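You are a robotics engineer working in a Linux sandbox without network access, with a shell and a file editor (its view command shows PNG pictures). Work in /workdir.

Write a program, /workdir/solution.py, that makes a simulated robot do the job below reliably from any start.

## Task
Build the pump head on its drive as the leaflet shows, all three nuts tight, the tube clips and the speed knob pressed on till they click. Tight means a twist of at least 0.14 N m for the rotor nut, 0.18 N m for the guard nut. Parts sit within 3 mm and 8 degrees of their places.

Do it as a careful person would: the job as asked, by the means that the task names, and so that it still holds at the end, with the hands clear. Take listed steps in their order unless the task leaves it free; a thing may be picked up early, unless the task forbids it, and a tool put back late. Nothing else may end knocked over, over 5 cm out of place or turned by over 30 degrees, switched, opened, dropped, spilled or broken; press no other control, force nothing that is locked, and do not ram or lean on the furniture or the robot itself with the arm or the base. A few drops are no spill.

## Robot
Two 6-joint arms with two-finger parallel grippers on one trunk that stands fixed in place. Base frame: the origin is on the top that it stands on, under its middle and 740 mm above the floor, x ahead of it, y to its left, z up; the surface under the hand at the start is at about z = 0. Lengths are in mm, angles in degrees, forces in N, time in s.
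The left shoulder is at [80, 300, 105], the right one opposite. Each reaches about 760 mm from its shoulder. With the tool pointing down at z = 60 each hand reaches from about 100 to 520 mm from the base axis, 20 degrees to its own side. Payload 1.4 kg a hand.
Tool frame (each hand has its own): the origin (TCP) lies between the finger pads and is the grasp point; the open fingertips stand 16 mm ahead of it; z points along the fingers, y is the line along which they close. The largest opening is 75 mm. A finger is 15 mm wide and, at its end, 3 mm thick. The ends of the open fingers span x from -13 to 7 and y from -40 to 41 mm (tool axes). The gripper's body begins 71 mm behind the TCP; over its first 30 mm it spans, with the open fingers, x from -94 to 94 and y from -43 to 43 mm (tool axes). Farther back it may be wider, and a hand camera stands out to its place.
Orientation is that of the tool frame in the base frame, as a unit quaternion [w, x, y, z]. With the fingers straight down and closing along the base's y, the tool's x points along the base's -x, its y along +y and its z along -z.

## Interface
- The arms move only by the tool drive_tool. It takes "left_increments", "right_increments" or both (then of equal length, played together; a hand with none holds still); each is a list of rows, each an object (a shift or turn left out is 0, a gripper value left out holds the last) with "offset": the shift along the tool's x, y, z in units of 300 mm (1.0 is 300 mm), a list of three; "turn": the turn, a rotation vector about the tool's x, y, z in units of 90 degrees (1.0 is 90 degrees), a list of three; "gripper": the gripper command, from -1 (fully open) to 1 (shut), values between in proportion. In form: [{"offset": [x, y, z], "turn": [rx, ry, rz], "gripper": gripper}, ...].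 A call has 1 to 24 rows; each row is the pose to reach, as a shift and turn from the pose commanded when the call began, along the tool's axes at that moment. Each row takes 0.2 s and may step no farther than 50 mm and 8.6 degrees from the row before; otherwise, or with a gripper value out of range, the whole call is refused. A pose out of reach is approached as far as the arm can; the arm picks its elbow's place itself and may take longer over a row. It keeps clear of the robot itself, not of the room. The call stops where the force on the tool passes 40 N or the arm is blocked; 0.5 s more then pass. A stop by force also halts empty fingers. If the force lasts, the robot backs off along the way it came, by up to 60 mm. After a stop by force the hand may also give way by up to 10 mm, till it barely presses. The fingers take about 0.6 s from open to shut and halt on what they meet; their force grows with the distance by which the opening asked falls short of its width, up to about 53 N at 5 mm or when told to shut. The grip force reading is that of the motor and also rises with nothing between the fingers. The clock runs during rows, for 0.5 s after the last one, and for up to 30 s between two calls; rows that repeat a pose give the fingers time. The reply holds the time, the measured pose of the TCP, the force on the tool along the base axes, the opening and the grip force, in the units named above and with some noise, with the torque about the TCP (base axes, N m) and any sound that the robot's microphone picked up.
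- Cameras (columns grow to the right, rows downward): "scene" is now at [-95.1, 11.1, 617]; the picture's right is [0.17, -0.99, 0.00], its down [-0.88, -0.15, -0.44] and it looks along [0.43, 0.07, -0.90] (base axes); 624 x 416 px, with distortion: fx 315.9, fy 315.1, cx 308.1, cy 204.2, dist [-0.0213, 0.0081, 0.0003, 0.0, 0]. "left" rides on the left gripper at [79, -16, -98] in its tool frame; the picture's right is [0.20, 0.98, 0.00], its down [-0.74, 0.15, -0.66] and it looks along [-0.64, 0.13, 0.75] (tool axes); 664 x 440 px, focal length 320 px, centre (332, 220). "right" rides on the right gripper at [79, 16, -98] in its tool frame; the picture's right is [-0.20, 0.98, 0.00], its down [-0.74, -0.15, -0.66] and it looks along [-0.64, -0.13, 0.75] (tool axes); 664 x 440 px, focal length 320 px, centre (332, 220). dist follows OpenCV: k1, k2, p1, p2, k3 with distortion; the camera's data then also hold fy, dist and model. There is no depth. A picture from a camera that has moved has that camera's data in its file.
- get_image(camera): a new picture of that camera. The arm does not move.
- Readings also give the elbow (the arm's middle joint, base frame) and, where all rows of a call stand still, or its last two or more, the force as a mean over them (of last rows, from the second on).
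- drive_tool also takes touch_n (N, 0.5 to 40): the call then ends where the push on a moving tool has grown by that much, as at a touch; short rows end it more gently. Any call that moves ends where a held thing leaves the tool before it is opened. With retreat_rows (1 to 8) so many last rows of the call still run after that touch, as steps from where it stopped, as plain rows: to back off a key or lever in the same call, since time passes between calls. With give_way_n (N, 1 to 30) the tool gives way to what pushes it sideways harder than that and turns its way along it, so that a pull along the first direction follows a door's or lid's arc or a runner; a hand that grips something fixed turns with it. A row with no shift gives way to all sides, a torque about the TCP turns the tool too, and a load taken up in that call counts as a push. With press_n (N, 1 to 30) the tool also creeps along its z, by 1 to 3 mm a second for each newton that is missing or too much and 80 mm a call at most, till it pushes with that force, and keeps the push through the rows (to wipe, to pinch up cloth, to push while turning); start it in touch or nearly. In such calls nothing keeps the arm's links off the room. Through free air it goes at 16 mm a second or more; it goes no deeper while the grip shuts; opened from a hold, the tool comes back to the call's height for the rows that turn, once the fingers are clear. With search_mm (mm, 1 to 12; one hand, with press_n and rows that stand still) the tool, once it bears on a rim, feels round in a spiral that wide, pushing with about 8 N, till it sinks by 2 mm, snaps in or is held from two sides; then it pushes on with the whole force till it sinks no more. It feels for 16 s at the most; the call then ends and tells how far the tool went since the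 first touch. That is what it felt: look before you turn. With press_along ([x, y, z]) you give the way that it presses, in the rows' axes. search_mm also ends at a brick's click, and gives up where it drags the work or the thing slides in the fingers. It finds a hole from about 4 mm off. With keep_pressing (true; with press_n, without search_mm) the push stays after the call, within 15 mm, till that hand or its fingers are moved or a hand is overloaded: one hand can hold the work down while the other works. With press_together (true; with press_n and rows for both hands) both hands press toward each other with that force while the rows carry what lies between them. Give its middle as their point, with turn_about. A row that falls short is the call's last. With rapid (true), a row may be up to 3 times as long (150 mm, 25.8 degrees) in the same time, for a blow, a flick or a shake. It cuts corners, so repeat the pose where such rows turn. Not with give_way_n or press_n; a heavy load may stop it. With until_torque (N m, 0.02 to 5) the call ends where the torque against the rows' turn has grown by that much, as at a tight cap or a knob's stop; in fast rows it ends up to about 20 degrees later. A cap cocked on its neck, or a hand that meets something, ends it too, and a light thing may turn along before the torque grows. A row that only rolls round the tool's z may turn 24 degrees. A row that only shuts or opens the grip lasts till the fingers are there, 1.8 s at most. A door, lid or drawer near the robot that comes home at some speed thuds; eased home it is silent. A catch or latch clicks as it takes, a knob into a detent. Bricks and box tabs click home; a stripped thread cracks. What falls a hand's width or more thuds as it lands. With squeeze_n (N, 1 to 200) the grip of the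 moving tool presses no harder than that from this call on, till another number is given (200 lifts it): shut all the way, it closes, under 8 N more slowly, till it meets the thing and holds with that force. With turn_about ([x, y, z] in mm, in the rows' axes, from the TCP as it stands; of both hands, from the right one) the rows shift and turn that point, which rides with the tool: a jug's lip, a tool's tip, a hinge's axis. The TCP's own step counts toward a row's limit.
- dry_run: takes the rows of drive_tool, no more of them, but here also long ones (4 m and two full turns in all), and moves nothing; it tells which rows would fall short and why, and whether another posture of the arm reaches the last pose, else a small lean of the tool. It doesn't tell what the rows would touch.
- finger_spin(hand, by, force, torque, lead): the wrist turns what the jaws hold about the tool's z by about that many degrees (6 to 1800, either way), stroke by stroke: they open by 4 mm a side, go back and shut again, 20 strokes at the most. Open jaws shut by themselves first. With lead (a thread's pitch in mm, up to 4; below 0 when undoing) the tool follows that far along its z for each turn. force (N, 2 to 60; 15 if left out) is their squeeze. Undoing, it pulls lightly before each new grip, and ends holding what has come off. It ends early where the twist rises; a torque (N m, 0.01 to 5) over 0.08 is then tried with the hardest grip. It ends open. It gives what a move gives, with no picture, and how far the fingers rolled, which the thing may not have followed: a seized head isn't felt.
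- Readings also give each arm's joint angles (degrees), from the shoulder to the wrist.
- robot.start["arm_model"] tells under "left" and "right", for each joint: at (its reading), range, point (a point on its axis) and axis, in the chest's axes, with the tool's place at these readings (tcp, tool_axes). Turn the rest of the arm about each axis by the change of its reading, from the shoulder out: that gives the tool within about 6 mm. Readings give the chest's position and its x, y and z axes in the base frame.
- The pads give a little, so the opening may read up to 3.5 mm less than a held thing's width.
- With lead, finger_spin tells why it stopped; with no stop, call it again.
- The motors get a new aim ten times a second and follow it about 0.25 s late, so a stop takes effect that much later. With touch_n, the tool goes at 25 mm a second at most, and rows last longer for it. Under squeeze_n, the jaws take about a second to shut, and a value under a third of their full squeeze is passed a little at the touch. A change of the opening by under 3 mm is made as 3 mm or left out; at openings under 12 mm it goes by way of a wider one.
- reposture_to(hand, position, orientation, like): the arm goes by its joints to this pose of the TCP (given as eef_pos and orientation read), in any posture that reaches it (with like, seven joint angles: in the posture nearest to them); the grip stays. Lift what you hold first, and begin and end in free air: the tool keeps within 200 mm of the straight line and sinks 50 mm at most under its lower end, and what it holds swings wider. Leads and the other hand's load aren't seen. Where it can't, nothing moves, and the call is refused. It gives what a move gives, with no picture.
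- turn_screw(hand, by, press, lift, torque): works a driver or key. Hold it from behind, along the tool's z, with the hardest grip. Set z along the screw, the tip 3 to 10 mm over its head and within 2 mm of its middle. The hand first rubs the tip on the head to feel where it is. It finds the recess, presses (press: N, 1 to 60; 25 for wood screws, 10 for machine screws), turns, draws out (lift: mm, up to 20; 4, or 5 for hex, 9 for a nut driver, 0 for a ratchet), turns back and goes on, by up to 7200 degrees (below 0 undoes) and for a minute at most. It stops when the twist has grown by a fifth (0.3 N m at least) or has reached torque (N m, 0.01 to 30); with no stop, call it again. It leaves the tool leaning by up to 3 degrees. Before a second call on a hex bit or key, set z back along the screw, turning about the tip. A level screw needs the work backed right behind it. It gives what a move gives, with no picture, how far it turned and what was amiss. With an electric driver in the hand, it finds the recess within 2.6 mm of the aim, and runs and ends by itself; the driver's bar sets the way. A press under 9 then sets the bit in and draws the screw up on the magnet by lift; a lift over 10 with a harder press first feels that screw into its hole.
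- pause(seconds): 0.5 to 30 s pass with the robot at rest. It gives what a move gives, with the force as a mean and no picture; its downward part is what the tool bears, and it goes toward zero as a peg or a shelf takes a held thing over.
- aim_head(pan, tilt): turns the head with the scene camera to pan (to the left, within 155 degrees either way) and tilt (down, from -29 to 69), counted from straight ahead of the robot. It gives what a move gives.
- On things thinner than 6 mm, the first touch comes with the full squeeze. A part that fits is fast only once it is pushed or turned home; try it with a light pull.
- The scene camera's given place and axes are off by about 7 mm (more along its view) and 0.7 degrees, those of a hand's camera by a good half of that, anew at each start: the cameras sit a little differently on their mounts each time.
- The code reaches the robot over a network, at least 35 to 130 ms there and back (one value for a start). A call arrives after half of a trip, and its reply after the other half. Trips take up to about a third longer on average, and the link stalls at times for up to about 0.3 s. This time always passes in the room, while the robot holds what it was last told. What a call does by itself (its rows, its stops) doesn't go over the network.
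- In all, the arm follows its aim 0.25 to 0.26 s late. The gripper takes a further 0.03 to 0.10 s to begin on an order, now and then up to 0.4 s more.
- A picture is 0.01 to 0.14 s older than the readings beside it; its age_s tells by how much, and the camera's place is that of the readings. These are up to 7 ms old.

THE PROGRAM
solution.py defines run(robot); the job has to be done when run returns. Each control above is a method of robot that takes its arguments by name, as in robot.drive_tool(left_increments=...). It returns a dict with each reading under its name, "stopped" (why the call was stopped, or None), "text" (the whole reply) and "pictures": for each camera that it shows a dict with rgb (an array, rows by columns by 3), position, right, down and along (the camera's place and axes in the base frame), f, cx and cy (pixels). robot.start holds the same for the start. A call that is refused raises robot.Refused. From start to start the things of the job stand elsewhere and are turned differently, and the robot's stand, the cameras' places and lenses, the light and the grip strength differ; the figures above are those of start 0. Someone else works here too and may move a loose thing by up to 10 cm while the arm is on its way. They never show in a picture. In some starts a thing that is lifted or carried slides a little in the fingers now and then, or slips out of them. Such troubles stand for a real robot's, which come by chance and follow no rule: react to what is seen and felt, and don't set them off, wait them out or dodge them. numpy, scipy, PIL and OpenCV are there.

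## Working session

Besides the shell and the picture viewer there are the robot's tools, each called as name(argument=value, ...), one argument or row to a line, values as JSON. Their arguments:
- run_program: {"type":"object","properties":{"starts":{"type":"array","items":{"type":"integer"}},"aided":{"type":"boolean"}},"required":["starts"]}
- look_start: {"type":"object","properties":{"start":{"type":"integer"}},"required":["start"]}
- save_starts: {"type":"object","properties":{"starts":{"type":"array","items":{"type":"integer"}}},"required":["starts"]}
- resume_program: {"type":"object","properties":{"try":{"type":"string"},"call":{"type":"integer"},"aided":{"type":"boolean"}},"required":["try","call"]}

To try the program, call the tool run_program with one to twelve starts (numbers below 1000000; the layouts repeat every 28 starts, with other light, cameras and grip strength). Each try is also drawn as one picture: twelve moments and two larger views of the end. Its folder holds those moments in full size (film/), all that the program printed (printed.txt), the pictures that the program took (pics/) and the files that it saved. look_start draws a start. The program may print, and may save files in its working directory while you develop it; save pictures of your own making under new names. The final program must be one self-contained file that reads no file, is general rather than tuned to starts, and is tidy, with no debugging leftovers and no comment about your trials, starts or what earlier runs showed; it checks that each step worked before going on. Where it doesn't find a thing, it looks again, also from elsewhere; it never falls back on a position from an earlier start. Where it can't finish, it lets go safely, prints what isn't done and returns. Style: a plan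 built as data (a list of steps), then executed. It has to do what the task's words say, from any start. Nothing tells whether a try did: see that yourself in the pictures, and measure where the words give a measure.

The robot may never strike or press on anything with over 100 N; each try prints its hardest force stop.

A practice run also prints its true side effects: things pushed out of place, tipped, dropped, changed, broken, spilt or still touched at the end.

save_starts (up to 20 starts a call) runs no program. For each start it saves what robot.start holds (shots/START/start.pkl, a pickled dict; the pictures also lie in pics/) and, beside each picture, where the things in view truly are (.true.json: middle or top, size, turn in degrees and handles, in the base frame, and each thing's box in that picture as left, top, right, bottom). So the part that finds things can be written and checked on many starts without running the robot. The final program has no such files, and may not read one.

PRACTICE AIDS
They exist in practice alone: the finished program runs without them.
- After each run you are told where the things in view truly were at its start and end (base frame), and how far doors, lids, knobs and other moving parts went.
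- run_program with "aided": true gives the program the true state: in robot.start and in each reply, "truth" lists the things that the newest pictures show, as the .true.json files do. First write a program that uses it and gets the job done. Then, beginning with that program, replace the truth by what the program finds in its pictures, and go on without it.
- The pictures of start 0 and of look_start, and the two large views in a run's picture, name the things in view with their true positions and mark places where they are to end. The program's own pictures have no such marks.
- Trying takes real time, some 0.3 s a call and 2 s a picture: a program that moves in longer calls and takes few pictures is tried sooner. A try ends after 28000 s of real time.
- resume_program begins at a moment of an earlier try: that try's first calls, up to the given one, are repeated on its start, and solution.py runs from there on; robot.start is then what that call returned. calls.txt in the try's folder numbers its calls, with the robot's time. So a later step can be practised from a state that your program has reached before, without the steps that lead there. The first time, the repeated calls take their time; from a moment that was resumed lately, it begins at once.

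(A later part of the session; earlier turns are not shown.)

```bash
cd /workdir; cat src/h_bench.py
```

```text
# ---------------------------------------------------------------- the bench as the program knows it

Shot = namedtuple("Shot", "picture camera arm")
Reading = namedtuple("Reading", "merit thing match guess pose")
GOOD_MATCH, FAINT_MATCH = 0.42, 0.24
LEAD_WORTH = 0.13
CLEAR_OUTLINE, FAINT_OUTLINE = 0.6, 0.33
SLACK_LOOSE, SLACK_HELD = (3, 3, 0.5, 1, 1, 5), (3, 0.3, 3, 1, 8, 1)
SLACK_FIXTURE, SLACK_MOUNTED = (2, 2, 0.1, 0.05, 0.05, 0.8), (1, 1, 0.1, 0.1, 0.1, 5)
SLACK_SLIPPED, SLACK_TWISTED = (6, 0.5, 6, 1, 15, 1), (6, 1.5, 6, 4, 15, 4)
View = namedtuple("View", "farther slant cost")
VIEWS = (View(1, 0.2, 0), View(1.45, 0.2, 3), View(1, 0.48, 3), View(1.45, 0.48, 5), View(1.9, 0.2, 6), View(1.9, 0.48, 8))
FIXTURES = ("drive", "leaflet", "board", "rack")
TOPS = {"drive": (112, 70, DECK), "board": (68, 92, BOARD_TOP), "guard": (78, 28, GUARD_HEIGHT)}
BEHIND_LEAFLET = Shape().block(290, 0, 200, 2400, 0, 900).block(0, 780, 1400, 400, 0, 90)
BEYOND_RACK = Shape().block(270, 0, 420, 400, 0, 100).block(280, -260, 420, 200, 0, 30)


def parked(arm):
    return np.array([50.0 * SIDE[arm.hand], -45, 32, -27, 0, 0])


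class Bench:
    """The arms and the things, and the looks that keep their estimates true."""

    def __init__(self, robot, parts):
        self.link, self.filter = Link(robot), Filter()
        self.arms = [Arm(self.link, self.filter, hand) for hand in SIDE]
        self.head_mount = self.filter.add([6, 6, 10, 0.6, 0.6, 0.6])
        self.things = [Thing(self.filter, name, KINDS[kind]) for name, kind in [*zip(FIXTURES, FIXTURES), *parts]]
        self.drive, self.leaflet, self.board, self.rack = self.things[:4]
        self.refuted, self.stand = [], None

    def named(self, name):
        return next(thing for thing in self.things if thing.name == name)

    def placed(self, but=()):
        return [thing for thing in self.things if thing.known and thing not in but]

    def other(self, arm):
        return self.arms[1 - self.arms.index(arm)]

    def bodies(self, but=()):
        """Shapes and poses of all that stands on the bench, with the wall and the neighbours' apparatus."""
        bodies = [(thing.shape, thing.pose) for thing in self.placed(but)]
        if self.leaflet.known:
            bodies.append((BEHIND_LEAFLET, self.leaflet.pose))
            if self.rack.known:
                bodies.append((BEYOND_RACK, frame(self.leaflet.pose[:3, :3], self.rack.pose[:3, 3]) @ rot_z(-90)))
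        return bodies + ([(GUARD_STAND, self.stand)] if self.stand is not None else [])

    def space(self, arm, but=(), alone=False):
        """What an arm has to keep clear of; alone, the other arm counts as parked."""
        other = self.other(arm)
        balls = np.concatenate(other.balls(parked(other) if alone else other.joints, OPEN))
        return Space(arm, self.bodies([arm.held, *but]), balls[balls[:, 3] > 7])

    # ---- pictures

    def shoot(self, arm=None):
        """A picture of an arm's camera or of the head's."""
        if arm:
            return Shot(arm.picture(), arm.camera, arm)
        picture = self.link.picture("scene")
        return Shot(picture, lambda: Estimate.exact(picture.given_pose) @ self.filter.twist(self.head_mount), None)

    def blockers(self, shot, shape, pose, but=()):
        """The solids that may hide a shape from a camera, in the camera's frame."""
        eye, solids = shot.camera().pose, [np.zeros((0, FACES, 4))]
        target = apply(inv(eye) @ pose, shape.centre)
        bodies = [(gripper_shape(round(arm.opening, 1)), arm.pose) for arm in self.arms]
        bodies += [(thing.shape, thing.pose) for thing in self.placed(but) if thing.seen_close or not thing.small]
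        for body, place in bodies:
            centre = apply(inv(eye) @ place, body.centre)
            nearest = unit(target) * np.clip(centre @ unit(target), 0, norm(target))
            if norm(centre - nearest) < body.radius + shape.radius:
                solids.append(moved_solids(body.solids, inv(eye) @ place))
        return np.concatenate(solids)

    def top_view(self, shot):
        bodies = [(ROBOT, np.eye(4))] + ([(gripper_shape(round(shot.arm.opening, 1)), shot.arm.pose)] if shot.arm else [])
        balls = [group for arm in self.arms for group in arm.balls(arm.joints, arm.opening)[arm is shot.arm:]]
        return TopView(shot.picture, shot.camera().pose, hulls_of(bodies), np.concatenate(balls), hulls_of(self.bodies()))

    def see_fingers(self, shot):
        arm = shot.arm
        shape, expected = gripper_shape(round(arm.opening, 1)), arm.lens().inverse()
        floor = match_floor(expected.pose, (0, 0, 0), shape.radius)
        found = shot.picture.match(shape, [(expected.pose, self.filter.spread(expected) + floor)], [])
        if found and found[0][0].quality > 0.6:
            self.filter.take_match(lambda: arm.lens().inverse(), found[0][0], 6 * floor)

    def take_match(self, shot, thing, match):
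        doubt = 1 if shot.arm and thing not in self.things[1:4] else 16
        self.filter.take_match(lambda: shot.camera().inverse() @ thing.locate(), match,
                               doubt * match_floor(match.pose, thing.shape.centre, thing.shape.radius))

    def slacks(self, thing):
        """By how much a thing may have moved unseen, the likelier first."""
        if thing.parent in self.arms:
            return SLACK_HELD, SLACK_SLIPPED if thing.small else SLACK_TWISTED
        return (SLACK_MOUNTED if thing.parent else SLACK_FIXTURE if thing.name in FIXTURES else SLACK_LOOSE,)

    def nearest_match(self, shot, thing, slack=None, widening=1):
        """The best match near where a thing is expected, or None if too little of it is in sight."""
        shape, expected = thing.shape, shot.camera().inverse() @ thing.locate()
        blockers = self.blockers(shot, shape, thing.pose, [thing])
        outline = shot.picture.outline(shape, expected.pose, blockers)
        if outline.weights.sum() < 22 or outline.share < 0.15:
            return None
        cov = widening * (self.filter.spread(expected) + match_floor(expected.pose, shape.centre, shape.radius))
        if slack:
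            cov = cov + spread_in(thing.within_parent().pose, shape.centre, slack)
        found = shot.picture.match(shape, [(expected.pose, cov)], blockers, 2 * widening)
        return found[0][0] if found else None

    def see(self, shot, thing, slacks=None):
        """Matches a thing near where it is expected. True if it is there, False if not, None if out of sight."""
        best, moved = self.nearest_match(shot, thing), None
        if not best:
            return None
        for slack, widening in [(slack, 1) for slack in slacks or self.slacks(thing)] + [(None, 4)] * (thing is self.drive):
            match = self.nearest_match(shot, thing, slack, widening)
            if match and match.quality > best.quality + 0.06:
                best, moved = match, slack
            if best.quality > 0.62:
                break
        if best.quality < GOOD_MATCH + (0.1 if thing is self.drive and shot.arm else 0.05 * bool(moved)):
            return None if best.quality > FAINT_MATCH and not moved and thing.name not in FIXTURES else False
        if moved:
            thing.loosen(moved)
        self.take_match(shot, thing, best)
        return True

    def see_twice(self, shots, thing):
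        """Matches a held thing in both hands' pictures, so that a slip counts only if the two agree on it."""
        before, outcomes = self.filter.copy(), []
        for slack, order in [(None, shots), *itertools.product(self.slacks(thing), (shots, shots[::-1]))]:
            self.filter.restore(before)
            if slack:
                thing.loosen(slack)
            qualities = []
            for shot in order:
                match = self.nearest_match(shot, thing)
                qualities.append(match.quality if match else FAINT_MATCH)
                if qualities[-1] > GOOD_MATCH:
                    self.take_match(shot, thing, match)
            outcomes.append((np.mean(qualities) - 0.04 * bool(slack), self.filter.copy()))
        note("   twice", thing.name, np.array([outcome[0] for outcome in outcomes]))
        quality, state = max(outcomes, key=lambda outcome: outcome[0])
        self.filter.restore(state)
        return bool(quality > FAINT_MATCH)

    def see_fixtures(self, shot, but=()):
        for thing in self.placed([*but, *self.things[len(FIXTURES):]]):
            self.see(shot, thing)

    def see_all(self, shots, things):
        """Matches the things in this order. One is missing if a picture should show it and none does."""
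        seen = {}
        for thing in dict.fromkeys(things):
            verdicts = [self.see(shot, thing) for shot in shots if thing.known]
            seen[thing] = any(verdicts) or (False if False in verdicts else None)
        if seen.get(self.drive) is False:
            raise DriveMoved("the drive has moved")
        return seen

    def look(self, arm, things):
        return self.see_all([self.shoot(arm)], things)

    def best_guess(self, shot, thing, guesses, keep, but=()):
        """The best match out of guessed poses with their sigmas, and the guess that led to it."""
        camera, leads = shot.camera(), {}
        for pose, sigmas in guesses:
            expected = camera.inverse() @ Estimate.exact(pose)
            leads[id(expected.pose)] = (expected.pose, self.filter.spread(expected) + spread_in(pose, thing.shape.centre, sigmas),
                                        pose, sigmas)
        blockers = self.blockers(shot, thing.shape, guesses[0][0], [thing, *self.riders(thing), *but])
        found = shot.picture.match(thing.shape, [lead[:2] for lead in leads.values()], blockers, keep)
        return (found[0][0], leads[id(found[0][1])][2:]) if found else (None, None)

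    def adopt(self, shot, thing, match, guess):
        thing.put(*guess)
        self.take_match(shot, thing, match)
        thing.hand_to(None)
        if thing.name == "guard" and thing.pose[2, 3] > GUARD_REST / 2:
            self.stand = thing.pose

    def riders(self, thing):
        return [other for other in self.things if thing in (other.parent, getattr(other.parent, "parent", None))]

    def footings(self, thing, point, eye, rise):
        """The places at which a thing may stand if its centre, so high over its foot, lies on a line of sight."""
        def under(height):
            return eye + (point - eye) * (height + rise - eye[2]) / (point - eye)[2] - rise * UP

        def outside(support, place):
            return (np.abs(apply(inv(support.pose), place)[:2]) - TOPS[support.name][:2]).max()

        if thing.name == "guard":
            return [under(GUARD_REST), under(0)]
        supports = [support for support in self.placed() if support.name in TOPS]
        tops = [(support, under(support.pose[2, 3] + TOPS[support.name][2])) for support in supports]
        places = [place for support, place in tops if outside(support, place) < 10]
        covered = any(outside(support, under(0)) < -10 for support in supports if support.name in FIXTURES)
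        return places if places and covered else [under(0), *places]

    def guesses(self, thing, point, eye, reach):
        """Poses with sigmas in which a thing might rest on the line of sight from an eye to a point."""
        step, guesses = float(np.clip(900 / thing.shape.radius, 10, 30)), []
        for rest in thing.kind.rests:
            stand = resting(thing.shape, rest.turn)
            tilting = 8 if rest.cost is None and rest.period == 360 else 1.5
            sigmas = (reach, reach, 0.3 * tilting, tilting, tilting, 0.4 * step if rest.period else 0.01)
            for place in self.footings(thing, point, eye, apply(stand, thing.shape.centre)[2]):
                guesses += [(shift(*place) @ rot_z(yaw) @ stand, sigmas) for yaw in np.arange(0, max(rest.period, 1), step)]
        return guesses

    def lookalikes(self, thing):
        return [other for other in self.things
                if other is thing or other.small and thing.small and other.kind.colour == thing.kind.colour]

    def readings_of(self, shot, thing, reach):
        """What may lie near a thing's place: a match for each loose kind of like colour, the likeliest first."""
        loose = sorted((other for other in self.lookalikes(thing) if not other.parent),
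                       key=lambda other: (other is thing, not other.seen_close))
        readings = []
        for other in {id(other.kind): other for other in loose}.values():
            guesses = self.guesses(other, thing.centre, thing.seen_from, reach)
            guesses += [(thing.pose, (reach / 2, reach / 2, 2, 3, 3, 5))] * (other is thing and thing.seen_close)
            match, guess = self.best_guess(shot, other, guesses, 10, [thing])
            if match:
                pose = shot.camera().pose @ match.pose
                readings.append(Reading(shot.picture.merit(other.shape, match) + 0.05 * (pose[2, 2] > 0.9), other, match, guess, pose))
        return sorted(readings, key=lambda reading: -reading.merit)

    def verdict(self, shot, thing, readings):
        """Whether the likeliest reading is to be believed; None if another look has to tell."""
        _, found, match, _, pose = readings[0]
        if match.quality < GOOD_MATCH + 0.05:
            return False
        if match.share < 0.5 or shot.picture.hole_agreement(found.shape, match.pose) < (found.name == "knob"):
            return None
        if match.weakest < FAINT_OUTLINE:
            return False
        if not thing.small:
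            return True
        if not self.top_view(shot).shows_colour(found.kind, match.pose):
            return False
        eye, centre = shot.camera().pose[:3, 3], apply(pose, found.shape.centre)
        others = [other for other in self.lookalikes(thing) if other.known and other is not thing]
        if any(other.parent and beside_ray(other.centre, eye, centre) < 9 for other in others):
            return None
        if found is not thing and found.seen_close:
            if any(other.seen_close and norm(other.centre - centre) < 20 for other in others):
                return False
            for other in others:
                other.seen_close = bool(other.parent)
        rivalled = any(readings[0].merit - rival.merit < 0.05 for rival in readings[1:])
        return found.sighted_again(pose) or match.weakest > CLEAR_OUTLINE and not rivalled or None

    def identify(self, shot, thing, reach):
        """Finds from close by how a thing rests near where it is thought to be. None if that is still unclear.

        Where another thing of its colour turns out to lie there, the two change places.
        """
        readings = self.readings_of(shot, thing, reach)
        verdict = self.verdict(shot, thing, readings) if readings else None
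        if not verdict:
            return verdict
        _, found, match, guess, _ = readings[0]
        if found is not thing:
            thing.forget()
            if found.known:
                self.suspect(thing, found.centre, found.seen_from)
        self.adopt(shot, found, match, guess)
        found.seen_close, found.seen_from = True, shot.camera().pose[:3, 3]
        for other in self.placed([found]):
            if found.small and other.small and not other.parent and norm(other.centre - found.centre) < 14:
                other.forget()
        return found is thing or None

    # ---- searching

    @staticmethod
    def suspect(thing, point, eye):
        thing.put(shift(*(point - thing.shape.centre)), (6, 6, 5, 1, 1, 1))
        thing.seen_from = eye

    def refute(self, thing):
        if not thing.seen_close:
            self.refuted.append((thing.kind.colour, thing.small, thing.centre))
        thing.forget()

    def refutations(self, thing, point):
        return sum((thing.kind.colour, thing.small) == (colour, small) and norm((point - spot)[:2]) < 25
                   for colour, small, spot in self.refuted)

    def leads(self, view, thing):
        """Groups of guesses, each for one place where a large thing might stand."""
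        kind, flat = thing.kind, (0.02, 0.02, 0.02) if thing.name in FIXTURES else (0.5, 1, 1)
        if thing.name == "rotor":
            return [[(shift(*point) @ rot_z(yaw), (7, 7, *flat, 6)) for yaw in np.arange(0, 90, 15)] for point in view.blots(kind, 10)]
        turns = rot_z([0, 180] if thing is self.drive else [0])
        return [[(pose @ turn, (6, 6, *flat, 250 / kind.shape.radius)) for turn in turns]
                for pose in view.sweep(kind, GUARD_REST if thing.name == "guard" else 0, 10 if thing is self.rack else 5)]

    def may_stand(self, thing, pose):
        """The leaflet faces the robot, the rack stands well to its right, and nothing is where it was looked for in vain."""
        if thing is self.leaflet and inv(pose)[0, 3] > -250:
            return False
        if thing is self.rack and not (self.leaflet.known and (inv(self.leaflet.pose) @ pose)[1, 3] < -250):
            return False
        return not self.refutations(thing, apply(pose, thing.shape.centre))

    def find_large(self, shot, view, thing):
        kind, options = thing.kind, []
        for guesses in self.leads(view, thing):
            match, guess = self.best_guess(shot, thing, guesses, 3)
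            if match and match.share > 0.4 and self.may_stand(thing, guess[0]):
                colour = view.colour_share(kind, view.eye @ match.pose)
                options.append((match.quality * min(0.3 + 2 * colour, 1), match, guess))
        if options and max(option[0] for option in options) > (0.52 if thing is self.rack else 0.36):
            self.adopt(shot, thing, *max(options, key=lambda option: option[0])[1:])
            thing.seen_from = view.eye[:3, 3]

    def find_small(self, shot, view, things, level, ground, region):
        """Places things of one colour at the likeliest spots on a level. Each vain hunt makes fainter leads count."""
        kind, eye, leads = things[0].kind, view.eye[:3, 3], []
        least = LEAD_WORTH / (1 + max(thing.vain_hunts for thing in things))
        for score, point in view.spots(kind.colour, len(things) + 6, level + 15, ground, region):
            match = self.best_guess(shot, things[0], self.guesses(things[0], point, eye, 4), 3)[0] if score > least / 2 else None
            if match:
                centre = apply(view.eye @ match.pose, kind.shape.centre)
                if beside_ray(centre, eye, point) > 9:
                    centre = point + (point - eye) * 6 / (eye - point)[2]
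                outlined = np.exp(6 * (max(match.weakest, 0.3 * (kind.colour in VIVID)) - 0.45)) * match.share ** 2
                leads.append((score * outlined * 0.25 ** self.refutations(things[0], centre), centre))
        for worth, point in sorted(leads, key=lambda lead: -lead[0]):
            taken = any(norm(other.centre - point) < 17 for other in self.placed() if other.small)
            thing = next((thing for thing in things if not thing.known), None)
            if thing and worth > least and not taken:
                self.suspect(thing, point, eye)

    def search(self, shot):
        """Places the things whose places aren't known, as far as a picture shows them. Gives the cells that it shows."""
        view = self.top_view(shot)
        for name in (*FIXTURES, "guard", "track", "plate", "rotor"):
            if self.named(name).anchor is None:
                view.cover(hulls_of(self.bodies()))
                self.find_large(shot, view, self.named(name))
        guard, levels = self.named("guard"), [(0, "bench", True)]
        if self.drive.known:
            levels.append((DECK, "cream", np.all(np.abs(apply(inv(self.drive.pose), GRID)[..., :2]) < TOPS["drive"][:2], axis=-1)))
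        for level, ground, region in levels:
            for colour in ("white", *VIVID, "black"):
                missing = [thing for thing in self.things if thing.small and thing.anchor is None and thing.kind.colour == colour]
                if missing:
                    bodies = self.bodies([self.board] + [guard] * (colour != "brass" and not guard.parent))
                    view.cover([hull for hull in hulls_of(bodies) if hull[:, 2].max() > level + 2], level + 15)
                    self.find_small(shot, view, missing, level, ground, region)
        view.cover(hulls_of(self.bodies([self.board])))
        return cv2.erode(np.uint8(view.in_sight(12)), np.ones((5, 5))).astype(bool)

    def survey(self):
        """Searches the bench with the head's camera, afresh for all that no hand's camera has seen or that has gone."""
        for arm in self.arms:
            self.travel(arm, parked(arm))
        shot = self.shoot()
        for thing in self.placed():
            if not thing.parent and (self.see(shot, thing) is False if thing.name in FIXTURES else not thing.seen_close):
                thing.forget()
        return self.search(shot)

    def first_chances(self, thing, seen):
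        """How likely each cell in the arms' reach is to hold a thing that the head's camera has not found."""
        cells = GRID[::3, ::3] + 12 * UP
        room = self.space(self.arms[0], [self.board]).clearance(np.concatenate([cells, 0 * cells[..., :1]], axis=-1)[:, :, None])
        reach = np.min([norm(cells - arm_base(hand), axis=-1) for hand in SIDE], axis=0)
        free = ((room > 8) & (reach < 620) & (cells[..., 0] > 40)).repeat(3, 0).repeat(3, 1)[:len(GRID), :GRID.shape[1]]
        from_middle = norm(GRID - (self.drive.centre if self.drive.known else (300, 0, 0)), axis=-1)
        chances = free * np.where(seen, 0.08, 1) * np.exp(-from_middle / 150)
        if thing.lost_at is not None:
            chances += np.where(free, 0.6, 0.1) * np.exp(-(norm((GRID - thing.lost_at)[..., :2], axis=-1) / 110) ** 2)
        return chances

    def hunt(self, thing):
        """Finds a thing, if need be by looking with the hands' cameras at one likely place after another."""
        seen = self.survey()
        if thing.chances is None and not thing.known:
            thing.chances = self.first_chances(thing, seen)
        for _ in range(12):
            if thing.known:
                return
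            cell = peaks(disc_mean(thing.chances, 45) * np.sqrt(thing.chances), 0, 1)[0]
            away = norm(GRID - GRID[cell], axis=-1)
            points = GRID[(thing.chances > 0.3 * thing.chances[cell]) & (away < 90)]
            try:
                seen = (away < 25) | self.search(self.shoot(self.go_to_view(points[::len(points) // 30 + 1] + 12 * UP, 240, [])))
            except Setback:
                seen = away < 70
            if not thing.known:
                thing.chances[seen] *= 0.03
        if not thing.known:
            self.refuted.clear()
            thing.vain_hunts += 1
            raise Setback(f"the {thing.name} is nowhere to be seen")

    # ---- going places

    def travel(self, arm, joints, opening=None):
        """Brings an arm to joint angles on a free way, after parking the other one unless that holds something."""
        other = self.other(arm)
        if not other.held and np.abs(other.joints - parked(other)).max() > 10 and np.abs(joints - parked(arm)).max() > 10:
            self.travel(other, parked(other))
        if opening is not None and opening < arm.opening - 5:
            arm.grip(opening)
        if np.abs(joints - arm.aim).max() < 0.5 and opening is None:
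            return
        load = body_balls(arm.held) if arm.held else None
        for _ in range(4):
            way = self.space(arm).route(joints, max(arm.opening, opening or 0), load)
            if arm.admits(arm.rows_through(way)):
                return arm.move(way, opening)
        raise Setback("the robot's own body is in the arm's way")

    def viewpoints(self, arm, points, distance, view, earlier, but):
        """Joint angles from which an arm's camera sees points well and not as before, with their costs."""
        middle, other = points.mean(axis=0), self.other(arm)
        bearings, tilts = np.meshgrid(np.arange(0, 360, 15), (-15, 0, 15, 30, 45, 60))
        cameras = pointing(bearings.ravel(), tilts.ravel()) @ arm.lens().pose
        sights = cameras[:, :3, :3] @ unit(np.array([0, -view.slant, 1]))
        cameras[:, :3, 3] = middle - sights * distance * view.farther
        joints = arm.solve(cameras @ inv(arm.lens().pose))
        room = self.space(arm, alone=not other.held).room(joints, OPEN, body_balls(arm.held) if arm.held else None)
        costs = (view.cost + np.abs(angle_between(sights, -UP) - 35) / 12 + np.abs(joints - arm.joints).max(axis=1) / 60
                 + np.maximum(20 - joint_room(joints), 0) / 8 + np.maximum(25 - room, 0) / 6)
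        for sight in earlier:
            costs += 8 * np.exp(-angle_between(sights, sight) / 20)
        bodies = [(thing.shape, thing.pose) for thing in self.placed(but)] + [(ROBOT, np.eye(4))]
        if other.held:
            costs += 14 * (sights @ unit(middle - other.camera().pose[:3, 3])) ** 2
            bodies.append((gripper_shape(round(other.opening, 1)), other.pose))
        solids = np.concatenate([moved_solids(shape.solids, pose) for shape, pose in bodies])

        def unseen(camera):
            _, down, depth = apply(inv(camera), points).T
            return np.mean(hidden(camera[:3, 3], points, solids) | (np.abs(down) > 0.66 * depth))

        return [(costs[i] + 20 * unseen(cameras[i]), arm, joints[i], sights[i])
                for i in np.flatnonzero((room > 10) & (joint_room(joints) > 4))]

    def go_to_view(self, points, distance, earlier, arms=None, but=()):
        """Brings a camera to a new view of points, and notes its line of sight among the earlier ones."""
        options, untried = [], list(VIEWS)
        for _ in range(6):
            while untried and not (options and options[0][0] < untried[0].cost + 3):
                view = untried.pop(0)
                options += [option for arm in arms or self.arms for option in self.viewpoints(arm, points, distance, view, earlier, but)]
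                options.sort(key=lambda option: option[0])
            if not options:
                break
            _, arm, joints, sight = options.pop(0)
            try:
                self.travel(arm, joints, None if arm.held else OPEN)
            except Setback:
                options = [option for option in options if option[1] is not arm or np.abs(option[2] - joints).max() > 15]
                continue
            earlier.append(sight)
            return arm
        raise Setback("no good view is in reach")

    def view(self, thing, distance, earlier, arms=None):
        """A picture of a thing from a new side."""
        return self.shoot(self.go_to_view(thing.outposts, distance, earlier, arms, [thing]))
```

```bash
cd /workdir; cat src/k_skills.py
```

```text
# ---------------------------------------------------------------- taking and putting

Seat = namedtuple("Seat", "parent pose entry")


def seat_pose(seat, height=0.0):
    return raised(seat.parent.pose @ seat.pose, height)


def seat_site(seat):
    return Site(seat_pose(seat), (3, 8, seat.entry / 2 + 8, seat.entry + 17), (3, 1.5), 0, 0)


def height_over(thing, seat):
    return thing.pose[2, 3] - seat_pose(seat)[2, 3]


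def get_bearings(bench):
    """Finds what stands on the bench, and learns each arm's errors by looking at the drive from several sides."""
    for arm in bench.arms:
        arm.doubt()
        if not bench.drive.known and not np.allclose(arm.joints, parked(arm), atol=10):
            bench.see_fingers(bench.shoot(arm))
            arm.move([np.r_[arm.aim[0], parked(arm)[1:]], parked(arm)], OPEN)
    bench.link.call("aim_head", pan=0, tilt=55)
    bench.link.call("pause", seconds=1)
    bench.hunt(bench.drive)
    for arm in bench.arms:
        earlier, middle = [], apply(bench.drive.pose, [(-10, 0, DECK + 5)])
        for distance in (280, 240, 200, 220):
            shot = bench.shoot(bench.go_to_view(middle, distance, earlier, [arm], [bench.drive]))
            if not bench.see(shot, bench.drive):
                raise DriveMoved("the drive is not where it was seen")
            bench.see_fingers(shot)
            bench.see_fixtures(shot, [bench.drive])
    bench.survey()


def inspect(bench, thing):
    """Looks at a loose thing from close by until it is clear how it lies, and at what lies around it."""
    earlier, doubts = [], 0
    for _ in range(18):
        if not thing.known:
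            bench.hunt(thing)
            earlier, doubts = [], 0
        try:
            shot = bench.view(thing, 150 + 1.2 * thing.shape.radius, earlier)
        except Setback:
            bench.refute(thing)
            continue
        bench.see_fixtures(shot)
        verdict = bench.identify(shot, thing, 6 + 2.5 * doubts)
        if verdict:
            for other in bench.things[len(FIXTURES):]:
                if other.known and not other.seen_close and norm(other.centre - thing.centre) < 130:
                    bench.identify(shot, other, 6)
            return
        doubts += 1 if verdict is None else 2
        if doubts >= 5 and thing.known:
            bench.refute(thing)
    raise Setback(f"the {thing.name} was not found")


def close_in(bench, arm, aim, things, over, tolerance):
    """Brings a hand down on the pose that aim() gives, after looks at the things from just over it."""
    if not arm.admits(arm.line_rows(aim(), 10)):
        raise Setback("the robot's own body is in the arm's way")
    for attempt in range(3):
        arm.settle(raised(aim(), over), tolerance=tolerance if attempt else 2.5, tries=3)
        for thing, seen in bench.look(arm, things).items():
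            if seen is False:
                raise Setback(f"the {thing.name} has moved")
        if norm((arm.pose - aim())[:2, 3]) < 2.5 * tolerance:
            break
    goal = aim()
    if norm((arm.pose - goal)[:2, 3]) > tolerance:
        arm.settle(raised(goal, over), tolerance=0.7 * tolerance, tries=3)
    arm.slide(goal, 6)
    beyond = 0.0
    while arm.pose[2, 3] - goal[2, 3] > 0.8 and beyond < 6:
        beyond += min(arm.pose[2, 3] - goal[2, 3], 3)
        arm.slide(raised(goal, -beyond), 3)
        if arm.reading("force")[2] > 3:
            break
    note("closed in", to_twist(inv(goal) @ arm.pose), arm.reading("force"))
    if arm.pose[2, 3] - goal[2, 3] > 3:
        raise Setback(f"the fingers came down on something near the {things[-1].name}")
    return goal


def take(bench, thing, leg):
    """Grasps a thing, lifts it and makes sure how it sits in the fingers."""
    arm, grasp = leg.arm, thing.kind.grasps[leg.grasp]
    thing.relabel(leg.take.turn)
    goal, opening = skewed(thing, leg.skew) @ grasp.pose, min(grasp.width + 2 * leg.take.gap, OPEN)
    thing.shunned.append((arm, goal))
    over = np.clip(apply(thing.pose, thing.shape.corners)[:, 2].max() + 5 - apply(goal, (0, 0, 14))[2], 12, 30)
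    bench.travel(arm, arm.solve(raised(goal, LIFT[-1])), opening)
    goal = close_in(bench, arm, lambda: skewed(thing, leg.skew) @ grasp.pose, [thing], over, 0.6 + leg.take.gap / 7)
    arm.grip(0, thing.kind.squeeze)
    jammed = leg.skew and 0.8 < arm.opening - grasp.width < opening - grasp.width - 1
    if leg.skew:
        thing.put(skewed(thing, leg.skew * (0.3 if jammed else 1)), (1.5, 1.5, 0.5, 1, 1, abs(leg.skew) / 3))
    thing.hand_to(arm)
    arm.held, arm.grasp, arm.taken_at = thing, grasp._replace(width=arm.opening) if jammed else grasp, goal
    if not holds(arm):
        let_go(arm, None, leg.take.gap)
        thing.distrust()
        raise Setback(f"the fingers have not closed on the {thing.name}")
    thing.loosen((0.6, 4, 0.6, 3, 1, 3), grasp.point)
    if not leg.skew:
        thing.pin(inv(grasp.pose), (50, 0.3, 50, 0.7, 50, 0.7), grasp.point)
    arm.rise(LIFT[-1])
    check_hold(bench, arm)


def holds(arm):
    return -4.5 < arm.opening - arm.grasp.width < 2.5


def check_hold(bench, arm, things=(), watcher=None):
    """Looks how the held thing sits in the fingers, and at other things; a watching hand's camera helps."""
    if watcher:
        shots = [bench.shoot(arm), bench.shoot(watcher)]
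        seen = {**bench.see_all(shots, things), arm.held: bench.see_twice(shots, arm.held)}
    else:
        seen = bench.look(arm, [arm.held, *things])
    if not holds(arm) or seen[arm.held] is False:
        raise Setback(f"the {arm.held.name} has slipped")
    for thing in things:
        if seen[thing] is False:
            raise Setback(f"the {thing.name} has moved")


def let_go(arm, parent, gap_=3):
    arm.held.hand_to(parent)
    arm.held = None
    arm.grip(min(max(arm.grasp.width, arm.opening) + 2 * gap_, OPEN))
    arm.rise(LIFT[-1])


def carrying(arm, pose):
    """The tool's pose that puts the held thing at a pose."""
    return pose @ inv(arm.held.within_parent().pose)


def set_down(bench, arm, goal, floor, gap_):
    """Puts the held thing on a surface with the hand over a pose, and lets it find its rest."""
    thing = arm.held
    lowest = apply(goal @ thing.within_parent().pose, thing.shape.corners)[:, 2].min()
    goal = raised(goal, max(floor - lowest, floor + 1 - apply(goal, LOWEST[2:, :3])[:, 2].min()))
    bench.travel(arm, arm.solve(raised(goal, LIFT[-1])))
    arm.settle(raised(goal, 12), tolerance=1.5, tries=2)
    arm.slide(raised(goal, -1), 4)
    note("set down", to_twist(inv(goal) @ arm.pose), arm.reading("force"))
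    let_go(arm, None, gap_)
    thing.loosen((4, 4, 1, 3, 3, 5))
    thing.set_loose()


def rest_goal(leg):
    """The tool's pose that puts the held thing on a resting site, leaning if the hand can't tilt far enough."""
    rest = leg.site.pose @ leg.put.turn
    goal = carrying(leg.arm, rest)
    pivot = apply(inv(goal) @ rest, leg.arm.grasp.point)
    return goal @ shift(*pivot) @ rot_y(-leg.put.lean) @ shift(*-pivot)


def fetch(bench, thing, seat):
    """Gets a thing into a hand with a grasp that reaches its seat."""
    for _ in range(6):
        inspect(bench, thing)
        end = seat_site(seat)
        leg = next_leg(bench, thing, end)
        if leg is None:
            break
        note("leg", leg.arm.hand, thing.kind.grasps[leg.grasp][1:], leg.skew, leg.take.gap, leg.put.lean, leg.site.pose[:3, 3])
        take(bench, thing, leg)
        if leg.site is end and np.isfinite(present_hold(bench.space(leg.arm, alone=True), end).cost):
            return leg.arm
        if leg.site is end or joint_room(leg.arm.solve(raised(rest_goal(leg), np.array(LIFT)))).min() < 1.5:
            leg = unloading(bench, leg.arm)
        set_down(bench, leg.arm, rest_goal(leg), 0, leg.put.gap)
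    raise Setback(f"no grasp brings the {thing.name} to its seat")


def put_back(bench, arm):
    """Puts the held thing back where it was taken or, failing that, on a free place."""
    other, corners = bench.other(arm), arm.held.shape.corners
    with suppress(Setback):
        bench.travel(other, parked(other))
    arm.rise(70)
    with suppress(Setback):
        set_down(bench, arm, arm.taken_at, apply(arm.taken_at @ inv(arm.grasp.pose), corners)[:, 2].min(), 5)
    if arm.held:
        leg = unloading(bench, arm)
        set_down(bench, arm, rest_goal(leg), 0, leg.put.gap)


def free_hands(bench):
    """Gets the hands empty and clear after a setback."""
    for arm in sorted(bench.arms, key=lambda arm: bool(arm.held)):
        if arm.held:
            arm.grip(0, arm.held.kind.squeeze)
        if arm.held and arm.opening < 1.5:
            arm.lose()
        if arm.held:
            put_back(bench, arm)
        elif not np.allclose(arm.joints, parked(arm), atol=10):
            if arm.reading("finger_force") > 3 and arm.opening > 1.5:
                arm.grip(min(arm.opening + 8, OPEN))
            arm.rise(30)


# ---------------------------------------------------------------- laying on

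SEARCH = [(0, 0), (-1.2, 0), (0, 0), (1.2, 0), (-0.6, 1.0), (-0.6, -1.0), (-2.4, 0), (2.4, 0)]
SLACK_SEATED = (2, 2, 5, 4, 4, 5)


def post_watcher(bench, watcher, thing, seat, earlier):
    """Has the free hand look from the side at where the other brings a thing, as one camera can't tell its distance."""
    try:
        bench.go_to_view(thing.outposts + (seat.entry + 4 - height_over(thing, seat)) * UP, 260, earlier, [watcher], [thing])
    except Setback:
        return None
    return watcher


def engage(bench, arm, seat):
    """Brings the held thing over its seat and a little way on. Gives the seat in the like turn that it has chosen."""
    thing = arm.held
    seat = seat._replace(pose=seat.pose @ present_hold(bench.space(arm, alone=True), seat_site(seat)).turn)
    watcher, earlier, beneath = None, [], [bench.drive, seat.parent]

    def hover(pose, tolerance):
        if bench.space(arm, alone=True).room(arm.solve(carrying(arm, pose)[None]), arm.opening)[0] < -3:
            raise Setback(f"the {thing.name} sits too badly in the fingers to reach its seat")
        arm.settle(carrying(arm, pose), thing.within_parent().pose[:3, 3], tolerance)
        check_hold(bench, arm, beneath, watcher)

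    bench.travel(arm, arm.solve(carrying(arm, seat_pose(seat, seat.entry + 16))))
    for attempt, (ahead, aside) in enumerate(SEARCH):
        if attempt % 3 == (0 if thing.small else 1):
            watcher = post_watcher(bench, bench.other(arm), thing, seat, earlier) or watcher
        if attempt % 3 == 0:
            hover(seat_pose(seat, seat.entry + 10), 1.5)
        offset = shift(*(-unit(arm.pose[:3, 0] * (1, 1, 0)) * ahead + unit(arm.pose[:3, 1] * (1, 1, 0)) * aside))
        for _ in range(4):
            hover(offset @ seat_pose(seat, seat.entry + 4), 0.45)
            miss = to_twist(inv(offset @ seat_pose(seat, seat.entry + 4)) @ thing.pose)
            note("miss", miss)
            if norm(miss[:2]) < 0.6 and norm(miss[3:]) < 1.2:
                break
        arm.slide(carrying(arm, offset @ seat_pose(seat, seat.entry - 8)), 3)
        for radius in (0, 2, 4):
            wiggle(arm, radius, 0)
            note("down", radius, to_twist(inv(seat_pose(seat, seat.entry)) @ thing.pose), arm.reading("force"))
            if height_over(thing, seat) < seat.entry - 4:
                bench.travel(bench.other(arm), parked(bench.other(arm)))
                return seat
        arm.slide(carrying(arm, seat_pose(seat, seat.entry + 10)), 8)
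    raise Setback(f"the {thing.name} did not go onto its seat")


def wiggle(arm, radius, twist):
    """Circles the command and twists it to and fro about the held thing's axis, keeping the push."""
    if radius:
        pivot, aim = shift(*arm.held.pose[:3, 3]), arm.frames(arm.aim)[6]
        turns = np.radians(np.arange(1, 13) * 60)
        swell = np.minimum(np.arange(1, 13) / 2, 1) * np.minimum(np.arange(11, -1, -1) / 4, 1)
        circling = shift(radius * swell * np.cos(turns), radius * swell * np.sin(turns), 0)
        rows = arm.solve(circling @ pivot @ rot_z(twist * swell * np.sin(turns * 0.75)) @ inv(pivot) @ aim)
        if joint_room(rows).min() > 0:
            arm.play_rows(rows)


def sink(arm, seat, rest):
    """Lowers a thing that has gone onto its seat, down to the height at which it comes to rest or as far as it goes."""
    thing, stuck = arm.held, 0
    while stuck < 4:
        goal = max(height_over(thing, seat) - 15, rest - 3 - 2 * stuck)
        arm.slide(carrying(arm, seat_pose(seat, goal)), 5)
        note("sink", round(goal, 1), to_twist(inv(seat_pose(seat)) @ thing.pose), arm.reading("force"))
        if height_over(thing, seat) < rest + 2.2:
            return
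        if height_over(thing, seat) > goal + 5:
            stuck += 1
            wiggle(arm, 1.5, 2.5 * stuck)
    arm.slide(arm.pose, 5)


def misfit(thing, seat):
    """How far a thing lies beside its seat and over it, and by how much it is turned from the nearest like turn."""
    pose = inv(seat_pose(seat)) @ thing.pose
    turned = angle_between(pose[:3, 2] * np.sign(pose[2, 2]), UP) if len(thing.kind.turns) > 4 else gap(thing.kind.turns, pose)[1].min()
    centre = apply(pose, thing.shape.centre) - thing.shape.centre
    return norm(centre[:2]), centre[2], turned


def confirm(bench, arm, thing, seat, highest):
    """Makes sure by sight that a thing sits on its seat, no higher than given; if not, it counts as loose again."""
    earlier = []
    for attempt in range(3):
        shot = bench.view(thing, 170, earlier, [arm]) if attempt else bench.shoot(arm)
        for beneath in dict.fromkeys([bench.drive, seat.parent]):
            bench.see(shot, beneath)
        if bench.see(shot, thing, [SLACK_SEATED]):
            aside, over, turned = misfit(thing, seat)
            note("misfit", thing.name, np.array([aside, over, turned]))
            if aside < 2.3 and -2.5 < over < highest and turned < 6:
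                return
    thing.set_loose()
    raise Setback(f"the {thing.name} does not sit on its seat")


def lay_on(bench, thing, seat, rest):
    """Fetches a thing and lays it on its seat, on which it comes to rest at a height."""
    arm = fetch(bench, thing, seat)
    seat = engage(bench, arm, seat)
    sink(arm, seat, rest)
    drop = max(height_over(thing, seat) - rest - 2, 0)
    let_go(arm, seat.parent)
    thing.loosen((1, 1, 2 + drop, 2, 2, 2))
    thing.pin(raised(seat.pose, rest), (0.25, 0.25, 1 + rest / 3 + drop, 0.4, 0.4, 3))
    confirm(bench, arm, thing, seat, rest + 2)
    if not rest:
        turned = heading((inv(seat.pose) @ thing.within_parent().pose)[:3, 0])
        thing.put(seat.pose @ rot_z(turned), (0.4, 0.4, 0.2, 0.2, 0.2, 1.5), seat.parent)


# ---------------------------------------------------------------- pressing home

PRESS_OPENING, PRESS_FORCES = 8.0, (8, 14, 19, 24, 29, 34)


def press_pose(thing, bearing, tilt):
    """The tool's pose with the lowest edges of the fingertips on the middle of a thing's top."""
    top = apply(thing.pose, (0, 0, thing.shape.corners[:, 2].max()))
    return shift(*top) @ pointing(bearing, tilt) @ shift(-np.clip(0.5 * tilt, -6, 6), 0, -13.7)


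def press_home(bench, thing, seat):
    """Pushes on a thing's top with the fingertips, harder and harder, till it clicks."""
    options = []
    across = (-30, -15, 0, 15, 30, 150, 165, 180, 195, 210) if "clip" in thing.name else range(0, 360, 15)
    bearings = heading(thing.pose[:3, 1]) + np.array(across)
    for arm, tilt in itertools.product(bench.arms, (0, -10, 10, 20, 30, 40)):
        poses = press_pose(thing, bearings, tilt)
        costs = posture_costs(arm, poses, (25,)) + crowding_costs(bench.space(arm, [thing], alone=True), poses, (-3, 5, 25), PRESS_OPENING)
        pushing = arm.pushing(poses, PRESS_FORCES[-1])
        costs += np.where(joint_room(pushing) > 2, norm(np.nan_to_num(pushing - arm.solve(poses))[:, 3:], axis=1) / 3 + abs(tilt) / 8, np.inf)
        options.append((costs.min(), arm, bearings[costs.argmin()], tilt))
    cost, arm, bearing, tilt = min(options, key=lambda option: option[0])
    note("press with", arm.hand, round(bearing), tilt, round(cost, 1))
    if not np.isfinite(cost):
        raise Setback(f"the hands have no room to press the {thing.name}")
    bench.travel(arm, arm.solve(raised(press_pose(thing, bearing, tilt), 25)), PRESS_OPENING)
    goal = close_in(bench, arm, lambda: press_pose(thing, bearing, tilt), [bench.drive, thing], 8, 0.8)
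    for force in PRESS_FORCES:
        sunk = raised(goal, min(arm.pose[2, 3] - goal[2, 3], 0))
        free = arm.play_rows(np.linspace(arm.aim, arm.pushing(sunk, force), 5)[[1, 2, 3, 4, 4]])
        note("pressed", force, to_twist(shift(*-goal[:3, 3]) @ arm.pose @ inv(goal) @ shift(*goal[:3, 3])), arm.reading("force"), bench.link.sounds)
        if not free or clicked(bench):
            break
    arm.play_rows(np.linspace(arm.aim, arm.solve(raised(goal, 6)), 6)[1:])
    arm.rise(20)
    thing.loosen((0.3, 0.3, 2, 0.5, 0.5, 0.5))
    confirm(bench, arm, thing, seat, 2 if clicked(bench) else seat.entry)
    if not clicked(bench):
        raise Setback(f"the {thing.name} has not clicked")


def clicked(bench):
    return any("snap" in sound or "click" in sound for sound in bench.link.sounds)


# ---------------------------------------------------------------- screwing down

Sweep = namedtuple("Sweep", "arm tilt bearings")
PITCH, NUT_OPENING = 1.0, 40.0
LIGHT_GRIP, FIRM_GRIP, HARDEST_GRIP = 10, 25, 200
TIGHT_READING = 0.42


def nut_grip(nut_pose, bearings, tilt):
    return shift(*apply(nut_pose, (0, 0, 11.5))) @ pointing(bearings, tilt) @ shift(0, 0, -8)


def best_sweep(bench, nut, seat):
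    """The arm, the tilt and the bearings, in clockwise order, that turn a nut farthest in one stroke."""
    bearings, best = np.arange(350, -360, -10.0), (0, None)
    for arm in bench.arms:
        space = bench.space(arm, [nut], alone=True)
        for tilt in (0, 10, -10, 20, 30):
            joints = arm.solve(raised(nut_grip(seat_pose(seat), bearings, tilt), np.array([[0], [8], [32]])))
            fit = (joint_room(joints[:2]).min(axis=0) > 6) & (space.room(joints[0], NUT_OPENING + 2, far=6) > 2)
            for good, run in itertools.groupby(range(len(bearings)), fit.__getitem__):
                run = list(run)
                if good and joint_room(joints[2, run]).max() > 4:
                    best = max(best, (len(run) - abs(tilt) / 4, Sweep(arm, tilt, bearings[run])), key=lambda option: option[0])
    if best[0] < 3:
        raise Setback(f"the hands have no room to turn the {nut.name}")
    return best[1]


class Spanner:
    """A hand that turns a nut on its post, stroke by stroke."""

    def __init__(self, bench, nut, seat):
        self.bench, self.nut, self.seat = bench, nut, seat
        self.arm, self.tilt, bearings = best_sweep(bench, nut, seat)
        self.first, self.last = bearings[0], bearings[-1]
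        self.clear = bearings[joint_room(self.arm.solve(self.pose(bearings, 32))).clip(max=12).argmax()]
        note("sweep", self.arm.hand, self.tilt, self.first, self.last, self.clear)

    def pose(self, bearing, height):
        return raised(nut_grip(seat_pose(self.seat), bearing, self.tilt), height)

    @property
    def height(self):
        return height_over(self.nut, self.seat)

    @property
    def bearing(self):
        middle = (self.first + self.last) / 2
        return middle + wrap(heading(self.arm.pose[:3, 1]) - 90 - middle)

    def arrive(self):
        self.bench.travel(self.arm, self.arm.solve(self.pose(self.clear, 32)), NUT_OPENING)
        close_in(self.bench, self.arm, lambda: self.pose(self.clear, self.height), [self.bench.drive, self.nut], 14, 0.8)

    def swing(self, end, step, push=0.0, **options):
        """Turns the hand about the post to a bearing; with a push it follows the thread. Tells whether it got there."""
        start = self.bearing
        bearings = np.linspace(start, end, int(abs(end - start) / step) + 2)[1:]
        heights = np.maximum(self.height + bool(push) * PITCH * (bearings - start) / 360, 0) - push
        return self.arm.play_rows(self.arm.solve(self.pose(bearings, heights)), rapid=True, **options)

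    def take_grip(self, bearing, squeeze):
        if not self.swing(bearing, 15):
            raise Setback("the hand met something")
        self.arm.grip(0, squeeze)
        if not 20 < self.arm.opening < 30:
            raise Setback(f"the fingers have not closed on the {self.nut.name}")

    def release(self):
        """Lets go, and looks how far down the nut is."""
        self.arm.grip(NUT_OPENING)
        self.nut.loosen((0.1, 0.1, 0.6, 0.1, 0.1, 0.1))
        if self.bench.look(self.arm, [self.bench.drive, self.nut])[self.nut] is False:
            raise Setback(f"the {self.nut.name} is not where it was")
        note("height", round(self.height, 2))

    def stroke(self, start, end, squeeze):
        """Turns the nut from one bearing toward another, and gives the turn."""
        self.take_grip(start, squeeze)
        start = self.bearing
        self.swing(end, 15, 1.5, until_torque=0.25)
        turned = start - self.bearing
        note("stroke", round(turned), self.arm.reading("wrist_torque"), self.arm.reading("force"), self.arm.opening)
        self.release()
        return turned

    def run_down(self):
        """Spins the nut till it is near its seat. If it doesn't follow the thread, it is backed off and gripped harder."""
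        stroke_lead = PITCH * (self.first - self.last) / 360
        for squeeze in (LIGHT_GRIP, FIRM_GRIP, FIRM_GRIP):
            lowest, idle = self.height, 0
            while idle < 1.5 * PITCH / stroke_lead + 1:
                if self.height < stroke_lead + 0.3:
                    return
                self.stroke(self.first, self.last, squeeze)
                lowest, idle = (self.height, 0) if self.height < lowest - 0.5 * PITCH else (lowest, idle + 1)
            if self.height < 2:
                return
            self.stroke(self.last, self.first, FIRM_GRIP)
        raise Setback(f"the {self.nut.name} does not follow its thread")

    def creep(self):
        """Turns on in small steps while the nut resists. Tells whether the twist has shown it to be tight."""
        start = self.bearing
        for bearing in np.arange(start - 2, max(start - 40, self.last - 3), -2):
            self.arm.play_rows(self.arm.solve(self.pose(np.full(3, bearing), self.height)))
            twist = self.arm.reading("wrist_torque")[2]
            note("creep", round(start - bearing), round(start - self.bearing, 1), twist)
            if twist >= TIGHT_READING:
                return True
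        return False

    def tighten(self):
        """Turns the nut slowly with the hardest grip till it is tight."""
        for _ in range(int(1200 / (self.first - self.last)) + 3):
            self.take_grip(self.first, HARDEST_GRIP)
            tight = False
            while not tight and self.bearing > self.last + 4 and not self.swing(self.last, 6, 1.5, until_torque=0.15):
                tight = self.creep()
            self.release()
            if tight:
                return
        raise Setback(f"the {self.nut.name} has not come tight")

    def leave(self):
        self.swing(self.clear, 15)
        self.arm.rise(30)


def screw_down(bench, nut, seat):
    """Runs a nut down its thread and tightens it."""
    spanner = Spanner(bench, nut, seat)
    spanner.arrive()
    spanner.run_down()
    spanner.tighten()
    spanner.leave()
    if spanner.height > 1.5:
        raise Setback(f"the {nut.name} is tight before it has reached its seat")
```

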